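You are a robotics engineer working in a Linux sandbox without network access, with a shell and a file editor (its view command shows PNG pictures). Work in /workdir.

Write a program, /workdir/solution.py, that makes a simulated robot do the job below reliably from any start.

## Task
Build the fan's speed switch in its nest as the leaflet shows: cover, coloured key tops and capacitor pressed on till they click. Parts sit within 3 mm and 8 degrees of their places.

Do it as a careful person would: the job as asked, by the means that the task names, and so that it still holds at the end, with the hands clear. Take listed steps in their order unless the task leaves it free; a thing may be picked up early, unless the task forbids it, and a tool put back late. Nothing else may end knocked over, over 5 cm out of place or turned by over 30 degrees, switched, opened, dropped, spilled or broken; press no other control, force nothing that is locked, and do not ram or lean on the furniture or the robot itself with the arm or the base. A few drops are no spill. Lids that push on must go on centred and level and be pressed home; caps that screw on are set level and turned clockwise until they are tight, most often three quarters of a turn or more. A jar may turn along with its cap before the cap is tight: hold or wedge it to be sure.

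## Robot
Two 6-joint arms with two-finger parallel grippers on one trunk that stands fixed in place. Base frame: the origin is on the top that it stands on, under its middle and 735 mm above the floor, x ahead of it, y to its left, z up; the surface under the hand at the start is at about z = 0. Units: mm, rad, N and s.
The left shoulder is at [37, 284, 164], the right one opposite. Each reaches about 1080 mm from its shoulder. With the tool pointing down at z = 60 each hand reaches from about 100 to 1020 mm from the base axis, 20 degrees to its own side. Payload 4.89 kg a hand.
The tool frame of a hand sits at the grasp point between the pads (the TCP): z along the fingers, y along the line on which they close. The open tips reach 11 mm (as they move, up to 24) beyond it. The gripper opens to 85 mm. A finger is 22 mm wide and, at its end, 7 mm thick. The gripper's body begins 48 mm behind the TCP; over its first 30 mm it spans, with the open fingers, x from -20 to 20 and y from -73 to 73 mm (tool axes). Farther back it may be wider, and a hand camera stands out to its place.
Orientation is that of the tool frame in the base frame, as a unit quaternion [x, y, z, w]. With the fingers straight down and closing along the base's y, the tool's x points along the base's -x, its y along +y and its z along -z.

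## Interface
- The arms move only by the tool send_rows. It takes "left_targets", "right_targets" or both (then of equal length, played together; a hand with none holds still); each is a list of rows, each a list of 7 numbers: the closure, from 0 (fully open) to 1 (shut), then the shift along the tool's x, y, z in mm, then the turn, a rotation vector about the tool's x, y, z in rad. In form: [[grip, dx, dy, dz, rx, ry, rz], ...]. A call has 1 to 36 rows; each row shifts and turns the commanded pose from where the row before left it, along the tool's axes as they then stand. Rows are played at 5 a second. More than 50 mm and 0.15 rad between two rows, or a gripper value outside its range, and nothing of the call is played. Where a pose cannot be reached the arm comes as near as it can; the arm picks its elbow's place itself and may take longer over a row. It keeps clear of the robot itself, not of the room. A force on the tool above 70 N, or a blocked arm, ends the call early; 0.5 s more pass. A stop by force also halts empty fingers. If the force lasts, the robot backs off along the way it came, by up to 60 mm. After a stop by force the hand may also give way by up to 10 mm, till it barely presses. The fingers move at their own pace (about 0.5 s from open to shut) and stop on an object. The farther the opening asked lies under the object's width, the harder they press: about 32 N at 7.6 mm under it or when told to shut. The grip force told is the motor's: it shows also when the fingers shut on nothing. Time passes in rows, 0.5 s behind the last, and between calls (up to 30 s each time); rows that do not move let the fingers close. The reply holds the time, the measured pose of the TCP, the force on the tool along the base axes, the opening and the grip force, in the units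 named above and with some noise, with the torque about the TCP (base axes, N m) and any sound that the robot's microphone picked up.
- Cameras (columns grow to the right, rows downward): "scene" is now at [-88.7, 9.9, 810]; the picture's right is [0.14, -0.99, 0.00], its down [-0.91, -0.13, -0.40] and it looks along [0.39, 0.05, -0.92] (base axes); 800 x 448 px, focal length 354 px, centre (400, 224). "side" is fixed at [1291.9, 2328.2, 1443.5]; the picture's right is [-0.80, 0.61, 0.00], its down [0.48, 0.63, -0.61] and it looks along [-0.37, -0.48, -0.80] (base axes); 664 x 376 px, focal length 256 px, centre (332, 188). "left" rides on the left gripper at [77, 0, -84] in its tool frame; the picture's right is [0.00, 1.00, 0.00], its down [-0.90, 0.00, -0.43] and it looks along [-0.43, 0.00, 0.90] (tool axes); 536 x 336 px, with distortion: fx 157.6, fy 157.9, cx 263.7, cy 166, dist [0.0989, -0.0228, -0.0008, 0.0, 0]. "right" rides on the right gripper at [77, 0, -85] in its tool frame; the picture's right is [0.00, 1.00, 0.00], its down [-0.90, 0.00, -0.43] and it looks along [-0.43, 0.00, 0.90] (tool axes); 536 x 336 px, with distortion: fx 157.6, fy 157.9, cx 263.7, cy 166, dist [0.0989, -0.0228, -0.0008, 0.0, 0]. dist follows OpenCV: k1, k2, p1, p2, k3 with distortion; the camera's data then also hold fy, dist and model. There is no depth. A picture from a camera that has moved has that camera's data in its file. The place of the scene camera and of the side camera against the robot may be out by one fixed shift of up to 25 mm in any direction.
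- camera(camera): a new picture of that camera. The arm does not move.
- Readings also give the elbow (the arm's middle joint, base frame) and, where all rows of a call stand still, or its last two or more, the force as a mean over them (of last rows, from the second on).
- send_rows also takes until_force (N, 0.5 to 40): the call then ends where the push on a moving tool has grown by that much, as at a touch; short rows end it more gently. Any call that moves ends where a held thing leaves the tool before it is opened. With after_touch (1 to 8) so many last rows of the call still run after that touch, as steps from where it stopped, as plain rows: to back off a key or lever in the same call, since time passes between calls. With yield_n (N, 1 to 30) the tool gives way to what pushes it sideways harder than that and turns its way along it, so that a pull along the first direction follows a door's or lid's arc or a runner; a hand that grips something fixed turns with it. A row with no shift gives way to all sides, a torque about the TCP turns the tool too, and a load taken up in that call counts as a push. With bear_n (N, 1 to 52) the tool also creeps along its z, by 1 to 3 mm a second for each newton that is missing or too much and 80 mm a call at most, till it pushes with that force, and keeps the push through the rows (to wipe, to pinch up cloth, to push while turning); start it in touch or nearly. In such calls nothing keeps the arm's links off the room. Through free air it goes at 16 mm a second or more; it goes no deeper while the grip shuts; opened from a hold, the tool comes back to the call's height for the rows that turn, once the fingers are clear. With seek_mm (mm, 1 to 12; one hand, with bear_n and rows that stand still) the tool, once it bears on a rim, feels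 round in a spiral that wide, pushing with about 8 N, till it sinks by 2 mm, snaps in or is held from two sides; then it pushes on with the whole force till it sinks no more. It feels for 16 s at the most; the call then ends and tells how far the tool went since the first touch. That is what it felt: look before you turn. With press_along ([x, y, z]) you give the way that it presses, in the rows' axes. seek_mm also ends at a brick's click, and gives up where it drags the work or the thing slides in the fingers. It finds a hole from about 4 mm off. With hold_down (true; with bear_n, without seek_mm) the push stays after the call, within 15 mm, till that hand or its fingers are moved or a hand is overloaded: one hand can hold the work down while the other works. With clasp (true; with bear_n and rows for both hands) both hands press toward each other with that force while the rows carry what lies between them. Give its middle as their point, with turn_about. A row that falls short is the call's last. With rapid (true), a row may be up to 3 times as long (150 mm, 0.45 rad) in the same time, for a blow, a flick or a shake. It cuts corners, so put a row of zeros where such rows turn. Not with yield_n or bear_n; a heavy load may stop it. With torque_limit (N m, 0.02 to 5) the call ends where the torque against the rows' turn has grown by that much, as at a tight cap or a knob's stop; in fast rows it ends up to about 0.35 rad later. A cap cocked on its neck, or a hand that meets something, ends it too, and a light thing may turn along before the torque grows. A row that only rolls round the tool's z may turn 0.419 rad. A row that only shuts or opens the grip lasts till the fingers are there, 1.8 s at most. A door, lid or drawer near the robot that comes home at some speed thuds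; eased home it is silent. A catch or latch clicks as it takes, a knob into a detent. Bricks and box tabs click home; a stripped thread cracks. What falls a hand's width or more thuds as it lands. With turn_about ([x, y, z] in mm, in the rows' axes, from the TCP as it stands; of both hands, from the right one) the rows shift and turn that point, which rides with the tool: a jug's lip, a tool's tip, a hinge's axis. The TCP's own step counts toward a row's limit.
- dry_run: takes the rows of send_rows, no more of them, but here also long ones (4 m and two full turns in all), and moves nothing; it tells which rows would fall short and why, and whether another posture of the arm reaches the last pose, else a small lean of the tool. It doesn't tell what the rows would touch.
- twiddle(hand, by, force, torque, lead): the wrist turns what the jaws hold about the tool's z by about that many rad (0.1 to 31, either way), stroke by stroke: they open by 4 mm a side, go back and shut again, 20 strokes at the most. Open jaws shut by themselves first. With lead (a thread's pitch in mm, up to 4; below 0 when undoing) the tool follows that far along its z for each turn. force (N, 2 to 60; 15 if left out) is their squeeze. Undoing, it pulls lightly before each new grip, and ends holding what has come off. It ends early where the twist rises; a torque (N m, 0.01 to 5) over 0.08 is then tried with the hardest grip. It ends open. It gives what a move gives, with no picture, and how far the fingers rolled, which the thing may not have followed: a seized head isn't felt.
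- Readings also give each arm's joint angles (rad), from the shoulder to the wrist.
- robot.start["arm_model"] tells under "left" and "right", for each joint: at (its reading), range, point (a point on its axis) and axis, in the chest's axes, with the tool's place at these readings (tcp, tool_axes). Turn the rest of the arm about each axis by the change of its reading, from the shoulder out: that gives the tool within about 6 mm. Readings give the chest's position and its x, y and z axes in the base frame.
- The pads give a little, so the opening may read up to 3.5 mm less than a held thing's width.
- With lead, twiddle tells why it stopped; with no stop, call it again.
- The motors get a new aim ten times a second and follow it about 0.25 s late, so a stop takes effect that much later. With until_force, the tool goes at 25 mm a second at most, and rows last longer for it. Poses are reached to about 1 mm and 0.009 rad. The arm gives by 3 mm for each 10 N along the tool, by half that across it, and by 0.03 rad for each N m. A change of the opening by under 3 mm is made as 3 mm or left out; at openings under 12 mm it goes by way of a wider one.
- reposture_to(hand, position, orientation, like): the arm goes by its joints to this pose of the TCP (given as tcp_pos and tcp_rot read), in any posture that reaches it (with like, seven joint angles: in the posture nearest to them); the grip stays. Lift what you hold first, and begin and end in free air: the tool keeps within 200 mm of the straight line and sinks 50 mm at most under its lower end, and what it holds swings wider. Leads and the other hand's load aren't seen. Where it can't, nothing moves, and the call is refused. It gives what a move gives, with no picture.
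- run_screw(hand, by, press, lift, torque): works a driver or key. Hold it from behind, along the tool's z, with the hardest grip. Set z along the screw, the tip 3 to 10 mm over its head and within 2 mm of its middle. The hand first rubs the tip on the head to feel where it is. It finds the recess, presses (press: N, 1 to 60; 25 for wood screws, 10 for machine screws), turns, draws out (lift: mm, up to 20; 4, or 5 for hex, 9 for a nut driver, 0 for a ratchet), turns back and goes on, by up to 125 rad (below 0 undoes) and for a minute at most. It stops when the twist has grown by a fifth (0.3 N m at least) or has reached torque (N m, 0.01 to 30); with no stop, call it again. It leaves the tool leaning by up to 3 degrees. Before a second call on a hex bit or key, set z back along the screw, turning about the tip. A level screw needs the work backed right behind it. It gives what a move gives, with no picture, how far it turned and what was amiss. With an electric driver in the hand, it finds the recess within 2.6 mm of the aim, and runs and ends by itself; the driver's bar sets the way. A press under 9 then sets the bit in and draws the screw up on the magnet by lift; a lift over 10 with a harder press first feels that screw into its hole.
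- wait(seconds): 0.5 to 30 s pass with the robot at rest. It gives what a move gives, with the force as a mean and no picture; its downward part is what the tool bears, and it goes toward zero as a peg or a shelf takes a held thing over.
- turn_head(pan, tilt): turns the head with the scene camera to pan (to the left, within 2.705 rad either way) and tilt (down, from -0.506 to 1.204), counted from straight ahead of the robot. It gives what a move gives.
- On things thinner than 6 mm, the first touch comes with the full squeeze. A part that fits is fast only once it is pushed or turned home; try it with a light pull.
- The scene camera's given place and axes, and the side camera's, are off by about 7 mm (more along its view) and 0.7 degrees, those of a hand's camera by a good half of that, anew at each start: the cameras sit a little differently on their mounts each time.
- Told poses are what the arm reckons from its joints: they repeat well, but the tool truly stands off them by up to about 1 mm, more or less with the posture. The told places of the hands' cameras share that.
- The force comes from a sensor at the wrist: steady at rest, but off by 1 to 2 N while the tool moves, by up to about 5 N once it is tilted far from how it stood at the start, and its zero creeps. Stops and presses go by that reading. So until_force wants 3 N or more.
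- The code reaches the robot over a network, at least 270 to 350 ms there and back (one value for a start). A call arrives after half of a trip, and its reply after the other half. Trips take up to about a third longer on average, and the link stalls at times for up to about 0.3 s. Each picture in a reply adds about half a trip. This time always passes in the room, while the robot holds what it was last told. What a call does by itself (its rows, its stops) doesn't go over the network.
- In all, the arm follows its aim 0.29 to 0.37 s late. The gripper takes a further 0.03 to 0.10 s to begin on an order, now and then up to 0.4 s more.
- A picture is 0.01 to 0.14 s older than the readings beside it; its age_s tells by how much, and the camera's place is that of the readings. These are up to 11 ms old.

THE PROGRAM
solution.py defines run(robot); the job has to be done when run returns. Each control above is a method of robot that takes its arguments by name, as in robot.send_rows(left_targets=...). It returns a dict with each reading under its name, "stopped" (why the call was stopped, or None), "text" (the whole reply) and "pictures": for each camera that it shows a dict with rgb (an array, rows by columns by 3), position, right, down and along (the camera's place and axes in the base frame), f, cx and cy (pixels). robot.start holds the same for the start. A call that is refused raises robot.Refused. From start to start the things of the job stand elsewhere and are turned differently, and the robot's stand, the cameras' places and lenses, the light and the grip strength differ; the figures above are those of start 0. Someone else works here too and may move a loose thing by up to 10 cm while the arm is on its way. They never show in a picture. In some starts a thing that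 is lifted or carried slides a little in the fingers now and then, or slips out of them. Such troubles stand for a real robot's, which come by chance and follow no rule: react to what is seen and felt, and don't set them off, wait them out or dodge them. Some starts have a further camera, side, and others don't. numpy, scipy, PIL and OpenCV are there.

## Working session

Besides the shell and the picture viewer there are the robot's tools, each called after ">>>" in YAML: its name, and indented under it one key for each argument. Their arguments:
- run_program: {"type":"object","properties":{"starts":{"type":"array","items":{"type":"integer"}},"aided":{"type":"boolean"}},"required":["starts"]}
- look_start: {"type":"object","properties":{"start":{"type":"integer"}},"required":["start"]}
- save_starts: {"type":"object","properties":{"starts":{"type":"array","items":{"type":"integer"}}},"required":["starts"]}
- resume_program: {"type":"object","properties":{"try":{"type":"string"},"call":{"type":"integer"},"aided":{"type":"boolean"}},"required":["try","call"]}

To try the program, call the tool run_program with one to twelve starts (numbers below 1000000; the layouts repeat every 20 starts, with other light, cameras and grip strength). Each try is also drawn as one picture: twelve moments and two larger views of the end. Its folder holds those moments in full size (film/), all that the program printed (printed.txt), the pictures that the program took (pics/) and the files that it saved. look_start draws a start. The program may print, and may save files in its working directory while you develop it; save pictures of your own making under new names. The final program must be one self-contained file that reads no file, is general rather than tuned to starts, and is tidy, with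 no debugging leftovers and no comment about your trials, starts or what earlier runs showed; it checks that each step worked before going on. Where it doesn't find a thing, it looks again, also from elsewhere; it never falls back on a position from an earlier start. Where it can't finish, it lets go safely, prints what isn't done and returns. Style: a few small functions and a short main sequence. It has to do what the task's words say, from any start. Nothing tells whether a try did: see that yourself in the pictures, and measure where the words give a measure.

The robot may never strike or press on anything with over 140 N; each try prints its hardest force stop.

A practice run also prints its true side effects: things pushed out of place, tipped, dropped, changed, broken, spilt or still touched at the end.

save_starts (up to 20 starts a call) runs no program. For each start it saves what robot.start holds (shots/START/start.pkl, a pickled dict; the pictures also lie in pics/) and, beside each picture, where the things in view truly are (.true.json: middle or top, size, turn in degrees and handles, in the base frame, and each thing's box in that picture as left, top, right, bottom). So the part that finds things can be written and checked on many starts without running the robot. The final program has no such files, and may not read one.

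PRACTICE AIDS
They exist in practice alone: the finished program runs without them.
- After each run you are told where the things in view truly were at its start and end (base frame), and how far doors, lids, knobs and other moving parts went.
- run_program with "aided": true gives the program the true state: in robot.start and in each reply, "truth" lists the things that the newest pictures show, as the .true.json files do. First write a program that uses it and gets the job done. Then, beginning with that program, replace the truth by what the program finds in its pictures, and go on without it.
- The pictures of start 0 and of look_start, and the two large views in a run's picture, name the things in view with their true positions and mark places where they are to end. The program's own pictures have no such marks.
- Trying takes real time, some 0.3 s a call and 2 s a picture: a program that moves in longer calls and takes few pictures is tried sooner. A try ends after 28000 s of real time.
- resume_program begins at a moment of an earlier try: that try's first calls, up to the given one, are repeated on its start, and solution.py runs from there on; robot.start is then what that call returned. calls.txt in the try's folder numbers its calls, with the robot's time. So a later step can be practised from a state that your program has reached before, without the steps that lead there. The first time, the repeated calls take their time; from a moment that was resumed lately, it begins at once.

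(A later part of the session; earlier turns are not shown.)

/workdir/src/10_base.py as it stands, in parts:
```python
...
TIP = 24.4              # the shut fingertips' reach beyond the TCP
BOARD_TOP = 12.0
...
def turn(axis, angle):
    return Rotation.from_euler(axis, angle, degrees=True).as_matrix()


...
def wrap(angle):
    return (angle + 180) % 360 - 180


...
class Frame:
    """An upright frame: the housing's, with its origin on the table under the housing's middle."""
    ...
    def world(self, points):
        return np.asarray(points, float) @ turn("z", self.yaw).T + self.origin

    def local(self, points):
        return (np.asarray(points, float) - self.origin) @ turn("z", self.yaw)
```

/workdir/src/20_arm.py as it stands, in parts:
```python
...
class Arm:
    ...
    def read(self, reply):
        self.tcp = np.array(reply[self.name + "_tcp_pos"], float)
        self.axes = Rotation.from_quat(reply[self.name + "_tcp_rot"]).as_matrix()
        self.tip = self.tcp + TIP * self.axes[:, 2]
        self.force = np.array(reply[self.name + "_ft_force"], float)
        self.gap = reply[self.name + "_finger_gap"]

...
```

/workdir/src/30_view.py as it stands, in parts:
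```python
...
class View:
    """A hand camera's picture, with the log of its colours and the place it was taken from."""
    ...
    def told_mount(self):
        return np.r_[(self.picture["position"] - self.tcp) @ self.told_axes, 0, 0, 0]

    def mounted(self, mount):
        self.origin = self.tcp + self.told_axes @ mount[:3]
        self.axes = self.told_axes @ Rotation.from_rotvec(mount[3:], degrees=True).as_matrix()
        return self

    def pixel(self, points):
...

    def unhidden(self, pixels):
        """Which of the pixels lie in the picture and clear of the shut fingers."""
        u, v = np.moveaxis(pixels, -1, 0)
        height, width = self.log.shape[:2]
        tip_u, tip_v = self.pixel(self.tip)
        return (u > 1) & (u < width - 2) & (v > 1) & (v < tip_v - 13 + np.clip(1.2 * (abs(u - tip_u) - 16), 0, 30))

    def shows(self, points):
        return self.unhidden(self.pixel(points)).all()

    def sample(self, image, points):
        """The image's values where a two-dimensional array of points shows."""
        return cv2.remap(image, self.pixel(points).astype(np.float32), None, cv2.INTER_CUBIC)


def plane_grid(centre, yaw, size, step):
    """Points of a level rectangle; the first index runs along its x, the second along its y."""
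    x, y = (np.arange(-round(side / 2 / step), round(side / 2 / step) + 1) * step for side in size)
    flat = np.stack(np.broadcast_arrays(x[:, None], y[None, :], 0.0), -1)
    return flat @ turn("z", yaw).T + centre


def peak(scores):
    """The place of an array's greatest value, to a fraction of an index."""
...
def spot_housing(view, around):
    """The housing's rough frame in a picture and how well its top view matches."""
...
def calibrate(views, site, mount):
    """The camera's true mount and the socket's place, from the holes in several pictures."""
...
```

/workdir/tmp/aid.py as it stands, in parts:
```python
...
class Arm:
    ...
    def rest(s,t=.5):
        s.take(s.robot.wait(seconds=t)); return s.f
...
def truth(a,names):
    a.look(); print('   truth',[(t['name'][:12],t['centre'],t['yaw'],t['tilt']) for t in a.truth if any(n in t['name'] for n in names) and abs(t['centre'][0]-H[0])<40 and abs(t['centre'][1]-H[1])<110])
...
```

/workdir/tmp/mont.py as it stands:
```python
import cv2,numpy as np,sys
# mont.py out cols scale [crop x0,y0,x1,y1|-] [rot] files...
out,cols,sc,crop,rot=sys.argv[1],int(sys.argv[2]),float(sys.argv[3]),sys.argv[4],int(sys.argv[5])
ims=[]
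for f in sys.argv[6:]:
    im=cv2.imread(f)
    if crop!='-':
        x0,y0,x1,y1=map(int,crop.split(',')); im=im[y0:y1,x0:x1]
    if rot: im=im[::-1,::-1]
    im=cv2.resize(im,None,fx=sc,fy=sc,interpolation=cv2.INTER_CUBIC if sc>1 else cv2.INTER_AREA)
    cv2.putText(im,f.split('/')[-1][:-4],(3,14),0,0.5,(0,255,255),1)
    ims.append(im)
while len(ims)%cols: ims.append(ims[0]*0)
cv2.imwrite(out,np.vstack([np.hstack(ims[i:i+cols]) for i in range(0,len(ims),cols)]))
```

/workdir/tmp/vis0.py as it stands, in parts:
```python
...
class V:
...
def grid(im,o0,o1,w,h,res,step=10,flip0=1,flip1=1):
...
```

View /workdir/tmp/m0.png

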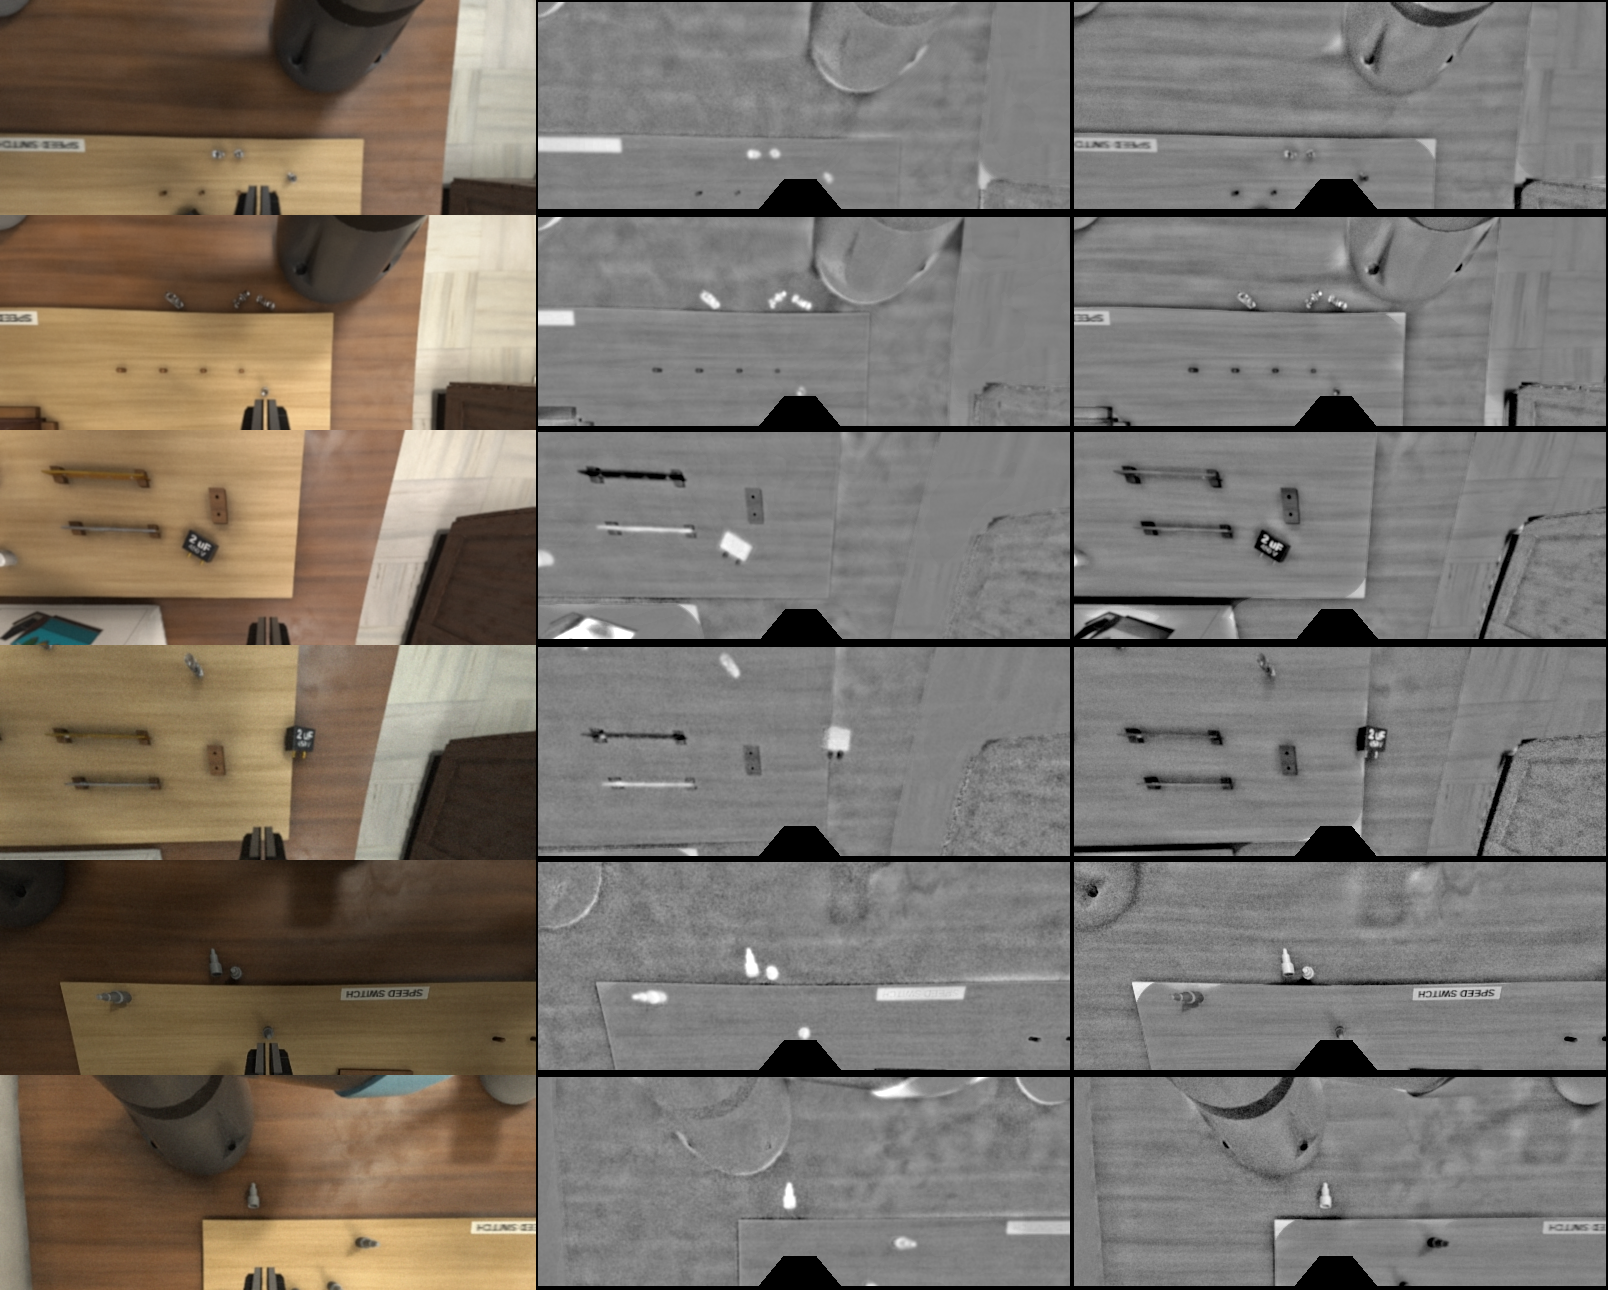

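```bash
cd /workdir; cat > tmp/o.py <<'EOF'
exec(open('tmp/vis0.py').read())
ims=[]
v=V('runs/010_start16/key1_hover.pkl','tcp'); 
for f in ['src/10_base.py','src/20_arm.py','src/30_view.py']: exec(open(f).read())
d=v.d; w=View(d['pic'],d['p'],d['p']); w.mounted(w.told_mount()+[0.65,1.96,-5.23,0.1,0.59,0.69])
im=w.sample(w.picture['rgb'],plane_grid(np.array([360.7,20,49.4]),0,(70,100),.125)); im=grid(im,-30,0,100,70,.125,5); cv2.imwrite('tmp/a.png',im[...,::-1])
EOF
python3 tmp/o.py; python3 tmp/mont.py tmp/b.png 2 1.5 0,0,536,230 1 runs/005_start0/leaf{0,1,2,3,4,5}.png
```

```text
(no output)
```

View /workdir/tmp/a.png

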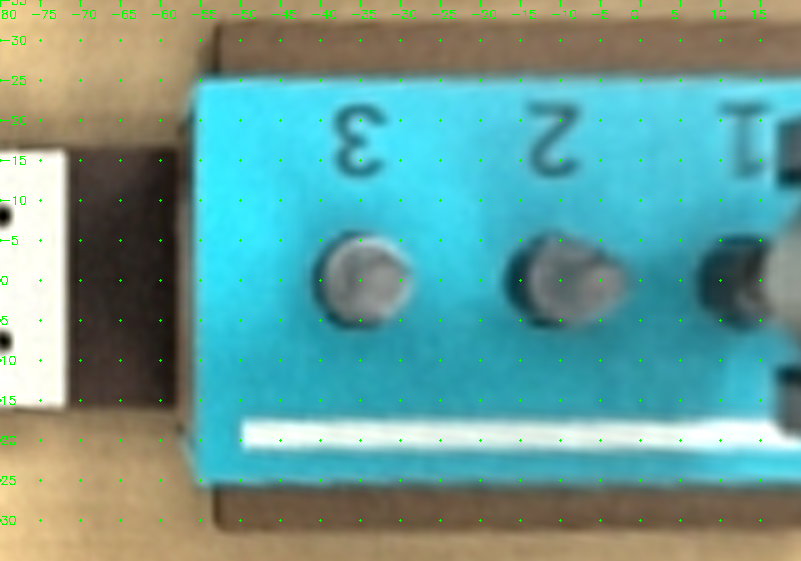

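View /workdir/tmp/b.png

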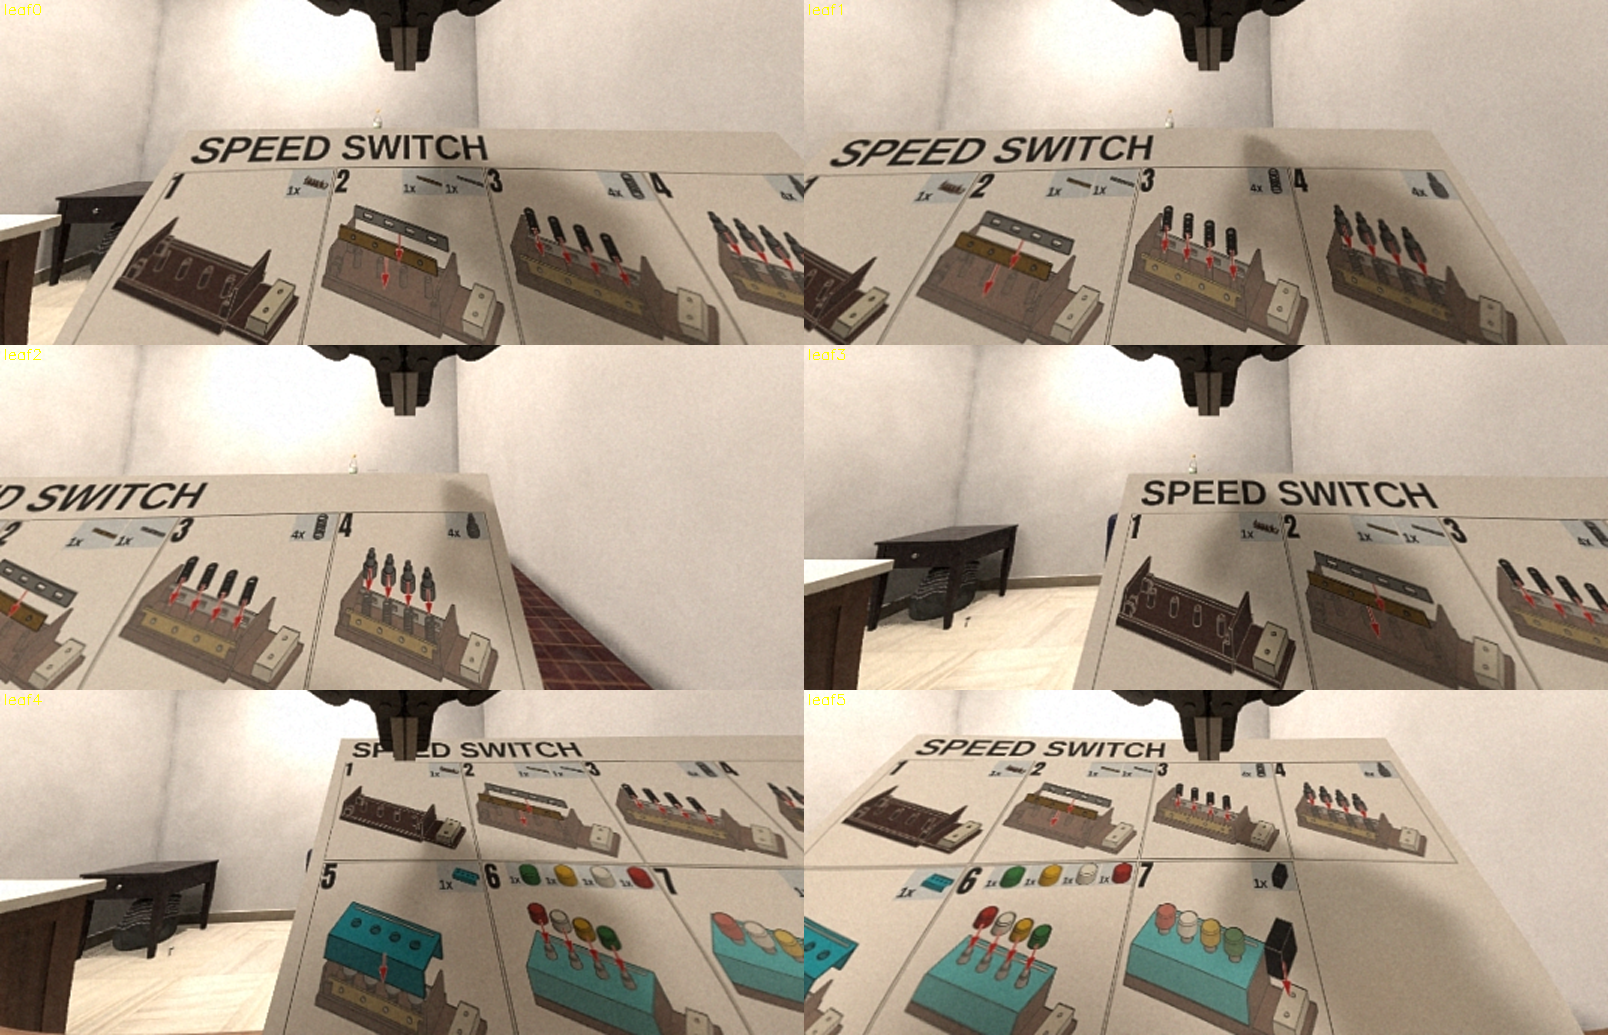

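```bash
cd /workdir; cat > src/40_parts.py <<'EOF'
# ---------------------------------------------------------------- the parts

def block(x, y, z):
    return np.array([[a, b, c] for a in x for b in y for c in z], float)


def drum(diameter, z, x=0.0, y=0.0):
    angles = np.radians(np.arange(0, 360, 22.5))
    return np.array([[x + diameter / 2 * np.cos(a), y + diameter / 2 * np.sin(a), c] for a in angles for c in z])


# A kind of part, upright as in the switch and about its middle: its colour against the wood, its convex
# pieces, the marks that stand out from that colour, the tilts in which it can rest and the turn that
# leaves it looking the same.
Kind = namedtuple("Kind", "name tint pieces marks rests period")
GREY, BRASS, CYAN = (-0.17, 0.28), (0.12, -0.35), (-1.4, 0.4)
STANDING = (("x", 0),)
STRIP = [block((-1, 1), (y, y + 35), (-7, 7)) for y in (-52.5, -17.5, 17.5)]
KEY = [drum(19, (-6.5, 6.5))]
KEY_RESTS = STANDING + (("y", 90),)

CONTACT = Kind("contact strip", BRASS, STRIP, [], STANDING + (("y", 90),), 180)
LATCH = Kind("latch bar", GREY, STRIP, [], STANDING + (("y", 90),), 180)
SPRING = Kind("spring", GREY, [drum(10, (-12, 12))], [], STANDING + (("y", 90),), 0)
PLUNGER = Kind("plunger", GREY, [drum(15.5, (-17, -3)), drum(10, (-3, 10)), drum(6, (10, 17))], [],
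               STANDING + (("y", 102),), 0)
COVER = Kind("cover", CYAN,
             [block(x, y, z) for y in ((-56, 0), (0, 56))
              for x, z in (((-25, 25), (10.5, 13.25)), ((-25, -22.5), (-13.25, 13)), ((22.5, 25), (-13.25, 13)))],
             [(block((17.8, 20.8), (-50, 50), (13.25,)), 0.1)] + [(drum(11.8, (13.25,), 0, y), 0.3) for y in (-36, -12, 12, 36)],
             STANDING + (("y", 90), ("y", -90), ("y", 180)), 360)
KEYS = [Kind(name + " key top", tint, KEY, [], KEY_RESTS, 0) for name, tint in
        (("red", (0.8, 0.15)), ("white", GREY), ("yellow", (0.03, -0.85)), ("green", (-0.75, -0.2)))]
CAPACITOR = Kind("capacitor", GREY, [block((-18, 18), (-8, 8), (-13, 13))],
                 [(drum(2.5, (-21, -13), x), -1.5) for x in (-9, 9)], (("x", 90), ("y", 90), ("x", 180)), 180)
KINDS = [CONTACT, LATCH, SPRING, PLUNGER, COVER, *KEYS, CAPACITOR]

# What stands fixed on the board, in the housing's frame.
HOUSING = [block((-38, 38), (-56, 56), (0, 22)), block((-19, 19), (-108, 68), (0, 22)),
           block((-25, 25), (-56, 56), (0, 46)), block((-18, 18), (-91, -73), (0, 27))]
LABEL = block((-160, -130), (-52, 52), (12,))


class Thing:
    """A part where it lies: one of its resting tilts, turned by a yaw, with its middle at `centre`."""

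    def __init__(self, kind, rest, yaw, xy, ground):
        self.kind, self.rest, self.yaw, self.ground = kind, rest, yaw, ground
        self.axes = turn("z", yaw) @ turn(*rest)
        self.centre = np.array([*xy[:2], ground - (np.vstack(kind.pieces) @ self.axes[2]).min()])
        self.upright = rest[1] == 0

    def placed(self, points):
        return points @ self.axes.T + self.centre

    def pieces(self):
        return [self.placed(piece) for piece in self.kind.pieces]


def ground_at(site, xy):
    x, y, _ = site.local([*xy[:2], 0])
    return site.origin[2] + (BOARD_TOP if abs(x) < 160 and abs(y) < 420 else 0.0)


# ---------------------------------------------------------------- finding the parts

def paint(view, layers, corner, size, fine=4):
    """Draws convex pieces, each with its shade, as the view would show them in a window."""
    canvas = np.zeros((size[1] * fine, size[0] * fine), np.float32)
    for points, shade in layers:
        outline = ((view.pixel(points) - corner + 0.5) * fine - 0.5) * 16
        cv2.fillConvexPoly(canvas, cv2.convexHull(outline.round().astype(np.int32)), shade, shift=4)
    return cv2.resize(canvas, tuple(size), interpolation=cv2.INTER_AREA)


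def cut(image, corner, size):
    """A window of an image, with zeros beyond its border."""
    return cv2.warpAffine(image, np.float32([[1, 0, -corner[0]], [0, 1, -corner[1]]]), tuple(size), flags=cv2.INTER_NEAREST)


class Stains:
    """Where a picture's colours differ from the wood around them, apart from what is already explained."""

    def __init__(self, view, known):
        self.view = view
        self.size = view.log.shape[1::-1]
        colour = cv2.GaussianBlur(view.log[..., ::2] - view.log[..., 1:2], (0, 0), 0.6)
        levels = np.clip(colour * 100 + 128, 0, 255).astype(np.uint8)
        self.near, self.wide = (colour - np.dstack([cv2.medianBlur(levels[..., i].copy(), window) for i in (0, 1)]) / np.float32(100) + 1.28
                                for window in (61, 161))
        self.pixels = np.stack(np.meshgrid(*map(np.arange, self.size)), -1)
        self.open = view.unhidden(self.pixels).astype(np.float32)
        self.explain(known)

    def explain(self, pieces):
        covered = paint(self.view, [(piece, 1) for piece in pieces], (0, 0), self.size, 1)
        self.open *= 1 - cv2.dilate(covered, np.ones((3, 3)))

    def of(self, tint):
        """1 where the picture has the tint and 0 on bare wood."""
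        change = self.wide if tint == CYAN else self.near
        along = change @ np.float32(tint) / np.dot(tint, tint)
        across = abs(change @ np.float32([tint[1], -tint[0]])) / np.dot(tint, tint)
        return np.clip(along - np.clip(across - 0.4 * abs(along) - 0.15, 0, np.maximum(along, 0)), -1.2, 1.2) * self.open


def match(layers, thing, reach):
    """Shifts a thing to where its outline fits the stains best; gives the shift, the score and the stain's depth."""
    grid = plane_grid(thing.centre, 0, (2 * reach, 2 * reach), reach / 10)
    drawing = [(piece, 1) for piece in thing.pieces()] + [(thing.placed(mark), shade) for mark, shade in thing.kind.marks]
    overlap, area = np.zeros(grid.shape[:2]), 1e-6
    for stains, image in layers:
        view = stains.view
        outline = view.pixel(np.vstack([points for points, _ in drawing]))
        corner = np.floor(outline.min(0)).astype(int) - 2
        size = np.ceil(outline.max(0)).astype(int) + 3 - corner
        shifts = view.pixel(grid) - view.pixel(thing.centre)
        margin = int(abs(shifts).max()) + 3
        shape = cv2.GaussianBlur(paint(view, drawing, corner, size), (0, 0), 0.7)
        sums = cv2.matchTemplate(cut(image, corner - margin, size + 2 * margin), shape, cv2.TM_CCORR)
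        overlap += cv2.remap(sums, (shifts + margin).astype(np.float32), None, cv2.INTER_CUBIC)
        area += np.sum(shape ** 2 * (0.3 + 0.7 * cut(stains.open, corner, size)))
    shift = (peak(overlap) - 10) * reach / 10
    return shift, overlap.max() / np.sqrt(area), overlap.max() / area


def fit(layers, kind, rest, xy, site):
    """The best pose near xy for a kind of part in one of its rests, with its score and its stain's depth."""
    radius = np.linalg.norm(np.vstack(kind.pieces), axis=1).max()
    period = kind.period if rest[1] == 0 or kind.period == 0 and rest[1] == 0 else 360
    step = np.degrees(7 / radius)
    yaws = np.linspace(0, period, int(period / step) + 1, endpoint=False)
    for reach in (8 + 0.4 * radius, 5, 2, 1):
        things = [Thing(kind, rest, yaw, xy, ground_at(site, xy)) for yaw in yaws]
        results = [match(layers, thing, reach) for thing in things]
        scores = np.array([score for _, score, _ in results])
        shift, score, depth = results[scores.argmax()]
        xy, yaw = xy + shift, np.interp(peak(scores)[0], range(len(yaws)), yaws)
        step /= 3
        yaws = yaw + step * np.arange(-2, 3) if period else yaws
    return Thing(kind, rest, yaw, xy, ground_at(site, xy)), score, depth


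def strongest_stain(all_stains, tint, wanted):
    """The most marked unexplained spot of a tint: its strength, its picture and its pixel."""
    spots = []
    for stains in all_stains:
        strength = cv2.GaussianBlur(stains.of(tint), (0, 0), 1.8) * wanted[stains]
        spots.append((strength.max(), stains, np.unravel_index(strength.argmax(), strength.shape)))
    return max(spots, key=lambda spot: spot[0])


def find_things(views, site, kinds, centre, radius):
    """The loose parts of the given kinds that the views show within a radius."""
    known = [site.world(piece) for piece in HOUSING + [LABEL]] + [drum(165, (0, 120), 60, y) for y in (-420, 420)]
    all_stains = [Stains(view, known) for view in views]
    floor = {stains: stains.view.floor(stains.pixels, 18.0) for stains in all_stains}
    wanted = {stains: (np.linalg.norm(xy - centre[:2], axis=-1) < radius) & (abs(xy[..., 1]) < 500) & (xy[..., 0] > 70)
              & (site.local(np.dstack([xy, xy[..., 0]]))[..., 0] < 168) for stains, xy in floor.items()}
    things = []
    for tint in sorted({kind.tint for kind in kinds}, key=lambda tint: -np.hypot(*tint)):
        for _ in range(30):
            strength, stains, spot = strongest_stain(all_stains, tint, wanted)
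            if strength < 0.4:
                break
            labels = cv2.connectedComponents((stains.of(tint) > 0.4 * strength).astype(np.uint8))[1]
            blob = (labels == labels[spot]) & (labels > 0) | (np.hypot(*np.moveaxis(stains.pixels - spot[::-1], -1, 0)) < 3)
            xy = np.median(floor[stains][blob], axis=0)
            layers = [(other, other.of(tint)) for other in all_stains if other.view.shows(np.array([*xy, 18.0]))]
            fits = [fit(layers, kind, rest, xy, site) for kind in kinds if kind.tint == tint for rest in kind.rests]
            thing, score, depth = max(fits, key=lambda result: result[1])
            thing.score, thing.depth, thing.fits, thing.n = score, depth, fits, len(layers)
            if depth > 0.45:
                things.append(thing)
                for other in all_stains:
                    other.explain(thing.pieces())
            if depth <= 0.45 or stains.open[spot]:
                wanted[stains] &= ~blob
    return things


EOF
python3 - <<'EOF'
s=open('/workdir/src/30_view.py').read()
s=s.replace('''    def unhidden(self, pixels):''','''    def floor(self, pixels, z):
        """Where the pixels' rays meet the level z, as x and y."""
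        bent = (pixels - self.centre) / self.focal
        rays = cv2.undistortPoints(bent.reshape(-1, 1, 2), np.eye(3), self.distortion).reshape(bent.shape)
        rays = rays @ self.axes[:, :2].T + self.axes[:, 2]
        return self.origin[:2] + rays[..., :2] * (z - self.origin[2]) / np.minimum(rays[..., 2:], -1e-3)

    def unhidden(self, pixels):''')
open('/workdir/src/30_view.py','w').write(s)
EOF
cat > tmp/tdet.py <<'EOF'
import pickle,glob,time,sys,os
for f in ['src/10_base.py','src/20_arm.py','src/30_view.py','src/40_parts.py']: exec(open(f).read())
np.set_printoptions(suppress=True,precision=1,linewidth=160)
T=pickle.load(open('tmp/truth.pkl','rb'))
def cal(L):
    f=f'tmp/mount{L}.pkl'
    if not os.path.exists(f):
        D=pickle.load(open(f'runs/013_start{L}/cal.pkl','rb')); out={}
        for n in D:
            vs=[View(*x) for x in D[n]]; m=vs[0].told_mount(); [v.mounted(m) for v in vs]
            out[n]=calibrate(vs[1:],spot_housing(vs[0],[340,0])[1],m); out[n]=(out[n][0],out[n][1].origin,out[n][1].yaw)
        pickle.dump(out,open(f,'wb'))
    return pickle.load(open(f,'rb'))
def load(L,n,m):
    d=pickle.load(open(f'runs/00{7 if L<10 else 8}_start{L}/{n}.pkl','rb')); v=View(d['pic'],d['p'],d['p']+TIP*d['R'][:,2]); return v.mounted(m)
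for L in map(int,sys.argv[1:]):
    C=cal(L); site=Frame(*C['left'][1:]); vs=[load(L,n+str(i),C[n][0]) for n in C for i in range(4)]
    t=time.time(); things=find_things(vs,site,KINDS,np.array([300,0.]),900); print('L',L,'%.0fs'%(time.time()-t))
    tr=[x for x in T[L] if not any(k in x['name'] for k in('board','housing','leaflet'))]
    for th in things:
        x=min(tr,key=lambda x:np.linalg.norm(th.centre[:2]-x['centre'][:2])) if tr else None; e=th.centre-x['centre'] if x else np.ones(3)*99
        sec=sorted(th.fits,key=lambda r:-r[1])[1]
        ok=x and th.kind.name in x['name'] and np.linalg.norm(e[:2])<8 and (th.upright==(x['tilt']<20))
        if ok: tr.remove(x)
        print('  ','ok ' if ok else 'BAD',th.kind.name[:9],th.rest[1],e if ok else th.centre,'yaw %.1f/%s'%(wrap(th.yaw),x and x['yaw']) if th.kind.period or not th.upright else '','n',th.n,'s %.1f d %.2f'%(th.score,th.depth),'|',sec[0].kind.name[:7],sec[0].rest[1],'%.2f'%(sec[1]/th.score))
    print('   missed',[(x['name'],x['centre'],x['tilt']) for x in tr])
EOF
python3 tmp/tdet.py 16 15
```

```text
Traceback (most recent call last):
  File "/workdir/tmp/tdet.py", line 18, in <module>
    t=time.time(); things=find_things(vs,site,KINDS,np.array([300,0.]),900); print('L',L,'%.0fs'%(time.time()-t))
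                          ~~~~~~~~~~~^^^^^^^^^^^^^^^^^^^^^^^^^^^^^^^^^^^^^^
  File "<string>", line 170, in find_things
  File "<string>", line 135, in fit
  File "<string>", line 120, in match
cv2.error: OpenCV(4.12.0) /io/opencv/modules/imgproc/src/templmatch.cpp:1168: error: (-215:Assertion failed) (depth == CV_8U || depth == CV_32F) && type == _templ.type() && _img.dims() <= 2 in function 'matchTemplate'
```

```bash
cd /workdir; python3 - <<'EOF'
s=open('/workdir/src/40_parts.py').read()
s=s.replace('''        along = change @ np.float32(tint) / np.dot(tint, tint)
        across = abs(change @ np.float32([tint[1], -tint[0]])) / np.dot(tint, tint)
''','''        unit = np.float32(np.divide(tint, np.dot(tint, tint)))
        along, across = change @ unit, abs(change[..., 0] * unit[1] - change[..., 1] * unit[0])
''')
open('/workdir/src/40_parts.py','w').write(s)
EOF
python3 tmp/tdet.py 16 15
```

```text
L 16 19s
   ok  cover 0 [0.3 0.7 0.3] yaw -72.2/-162.0 n 2 s 78.7 d 0.94 | cover 180 0.95
   ok  yellow ke 0 [ 0.2  0.5 -0.4]  n 2 s 20.9 d 0.82 | yellow  90 0.96
   ok  red key t 0 [-0.6  1.5 -0.4]  n 3 s 26.5 d 0.81 | red key 90 0.98
   ok  green key 0 [ 0.7  0.7 -0.4]  n 2 s 22.2 d 0.84 | green k 90 0.97
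   ok  contact s 0 [-0.7 -0.1  0.1] yaw -0.1/-90.0 n 3 s 20.1 d 0.78 | contact 90 0.77
   ok  plunger 0 [-0.4  1.4  0.1]  n 3 s 25.1 d 0.86 | spring 0 0.90
   ok  plunger 0 [-0.6  0.9  0.1]  n 4 s 31.4 d 0.74 | spring 0 0.93
   ok  plunger 0 [-0.3  1.3  0.1]  n 5 s 23.0 d 0.62 | white k 90 0.95
   ok  capacitor 90 [-5.3 -1.7  0.1] yaw -53.0/35.0 n 4 s 36.1 d 0.56 | capacit 90 0.93
   ok  plunger 0 [0.3 1.5 0.1]  n 2 s 15.2 d 0.81 | white k 90 0.93
   BAD white key 90 [459.4  88.8  21.6] yaw -39.1/102.0 n 3 s 22.4 d 0.83 | white k 0 0.98
   BAD plunger 102 [221.1 287.1  19. ] yaw -90.0/154.0 n 2 s 11.3 d 0.48 | plunger 0 0.98
   ok  spring 0 [0.6 0.9 0.1]  n 4 s 12.3 d 0.49 | white k 90 0.88
   ok  latch bar 0 [0.2 1.3 0.1] yaw -0.2/-90.0 n 2 s 15.4 d 0.77 | latch b 90 0.76
   ok  spring 0 [-0.3  1.2  0.1]  n 2 s 9.5 d 0.55 | plunger 0 0.93
   missed [('white key top', [460.0, 86.0, 19.0], 0), ('key spring', [221.0, 302.0, 24.0], 0), ('key spring', [222.0, 275.0, 24.0], 0)]
L 15 24s
   ok  cover 0 [-0.4 -1.1  1.1] yaw -61.1/-151.0 n 1 s 77.9 d 1.00 | cover 180 0.90
   ok  yellow ke 0 [ 0.  -0.1  0.4]  n 2 s 21.6 d 0.96 | yellow  90 0.96
   ok  red key t 0 [-0.  -0.1  0.4]  n 3 s 21.8 d 0.80 | red key 90 0.94
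   ok  green key 0 [ 0.1 -0.1  0.4]  n 2 s 22.7 d 0.90 | green k 90 0.96
   ok  contact s 0 [-0.4  0.1  0.9] yaw -0.4/-90.0 n 3 s 23.0 d 0.78 | contact 90 0.86
   ok  plunger 102 [-0.1  0.3  0.9] yaw 171.6/124.0 n 2 s 26.2 d 1.10 | spring 90 0.86
   ok  spring 0 [0.7 0.5 0.9]  n 2 s 13.0 d 0.87 | plunger 0 0.96
   ok  plunger 0 [-0.4  1.1  0.9]  n 3 s 20.0 d 0.73 | white k 90 0.99
   ok  plunger 0 [-0.3  0.3  0.9]  n 2 s 21.4 d 0.93 | spring 0 0.89
   ok  white key 0 [-0.   0.1  0.4]  n 2 s 19.7 d 0.90 | white k 90 0.98
   ok  plunger 0 [-0.6  1.   0.9]  n 3 s 21.0 d 0.75 | spring 0 0.93
   ok  spring 0 [0.2 1.1 0.9]  n 3 s 16.6 d 0.64 | white k 90 0.88
   ok  latch bar 0 [0.6 1.2 0.9] yaw -0.0/-90.0 n 3 s 18.7 d 0.74 | latch b 90 0.70
   ok  spring 0 [-1.5  0.2  0.9]  n 2 s 9.4 d 0.49 | white k 90 0.94
   missed [('run capacitor', [381.0, 377.0, 17.0], 91), ('key spring', [206.0, 304.0, 24.0], 0)]
```

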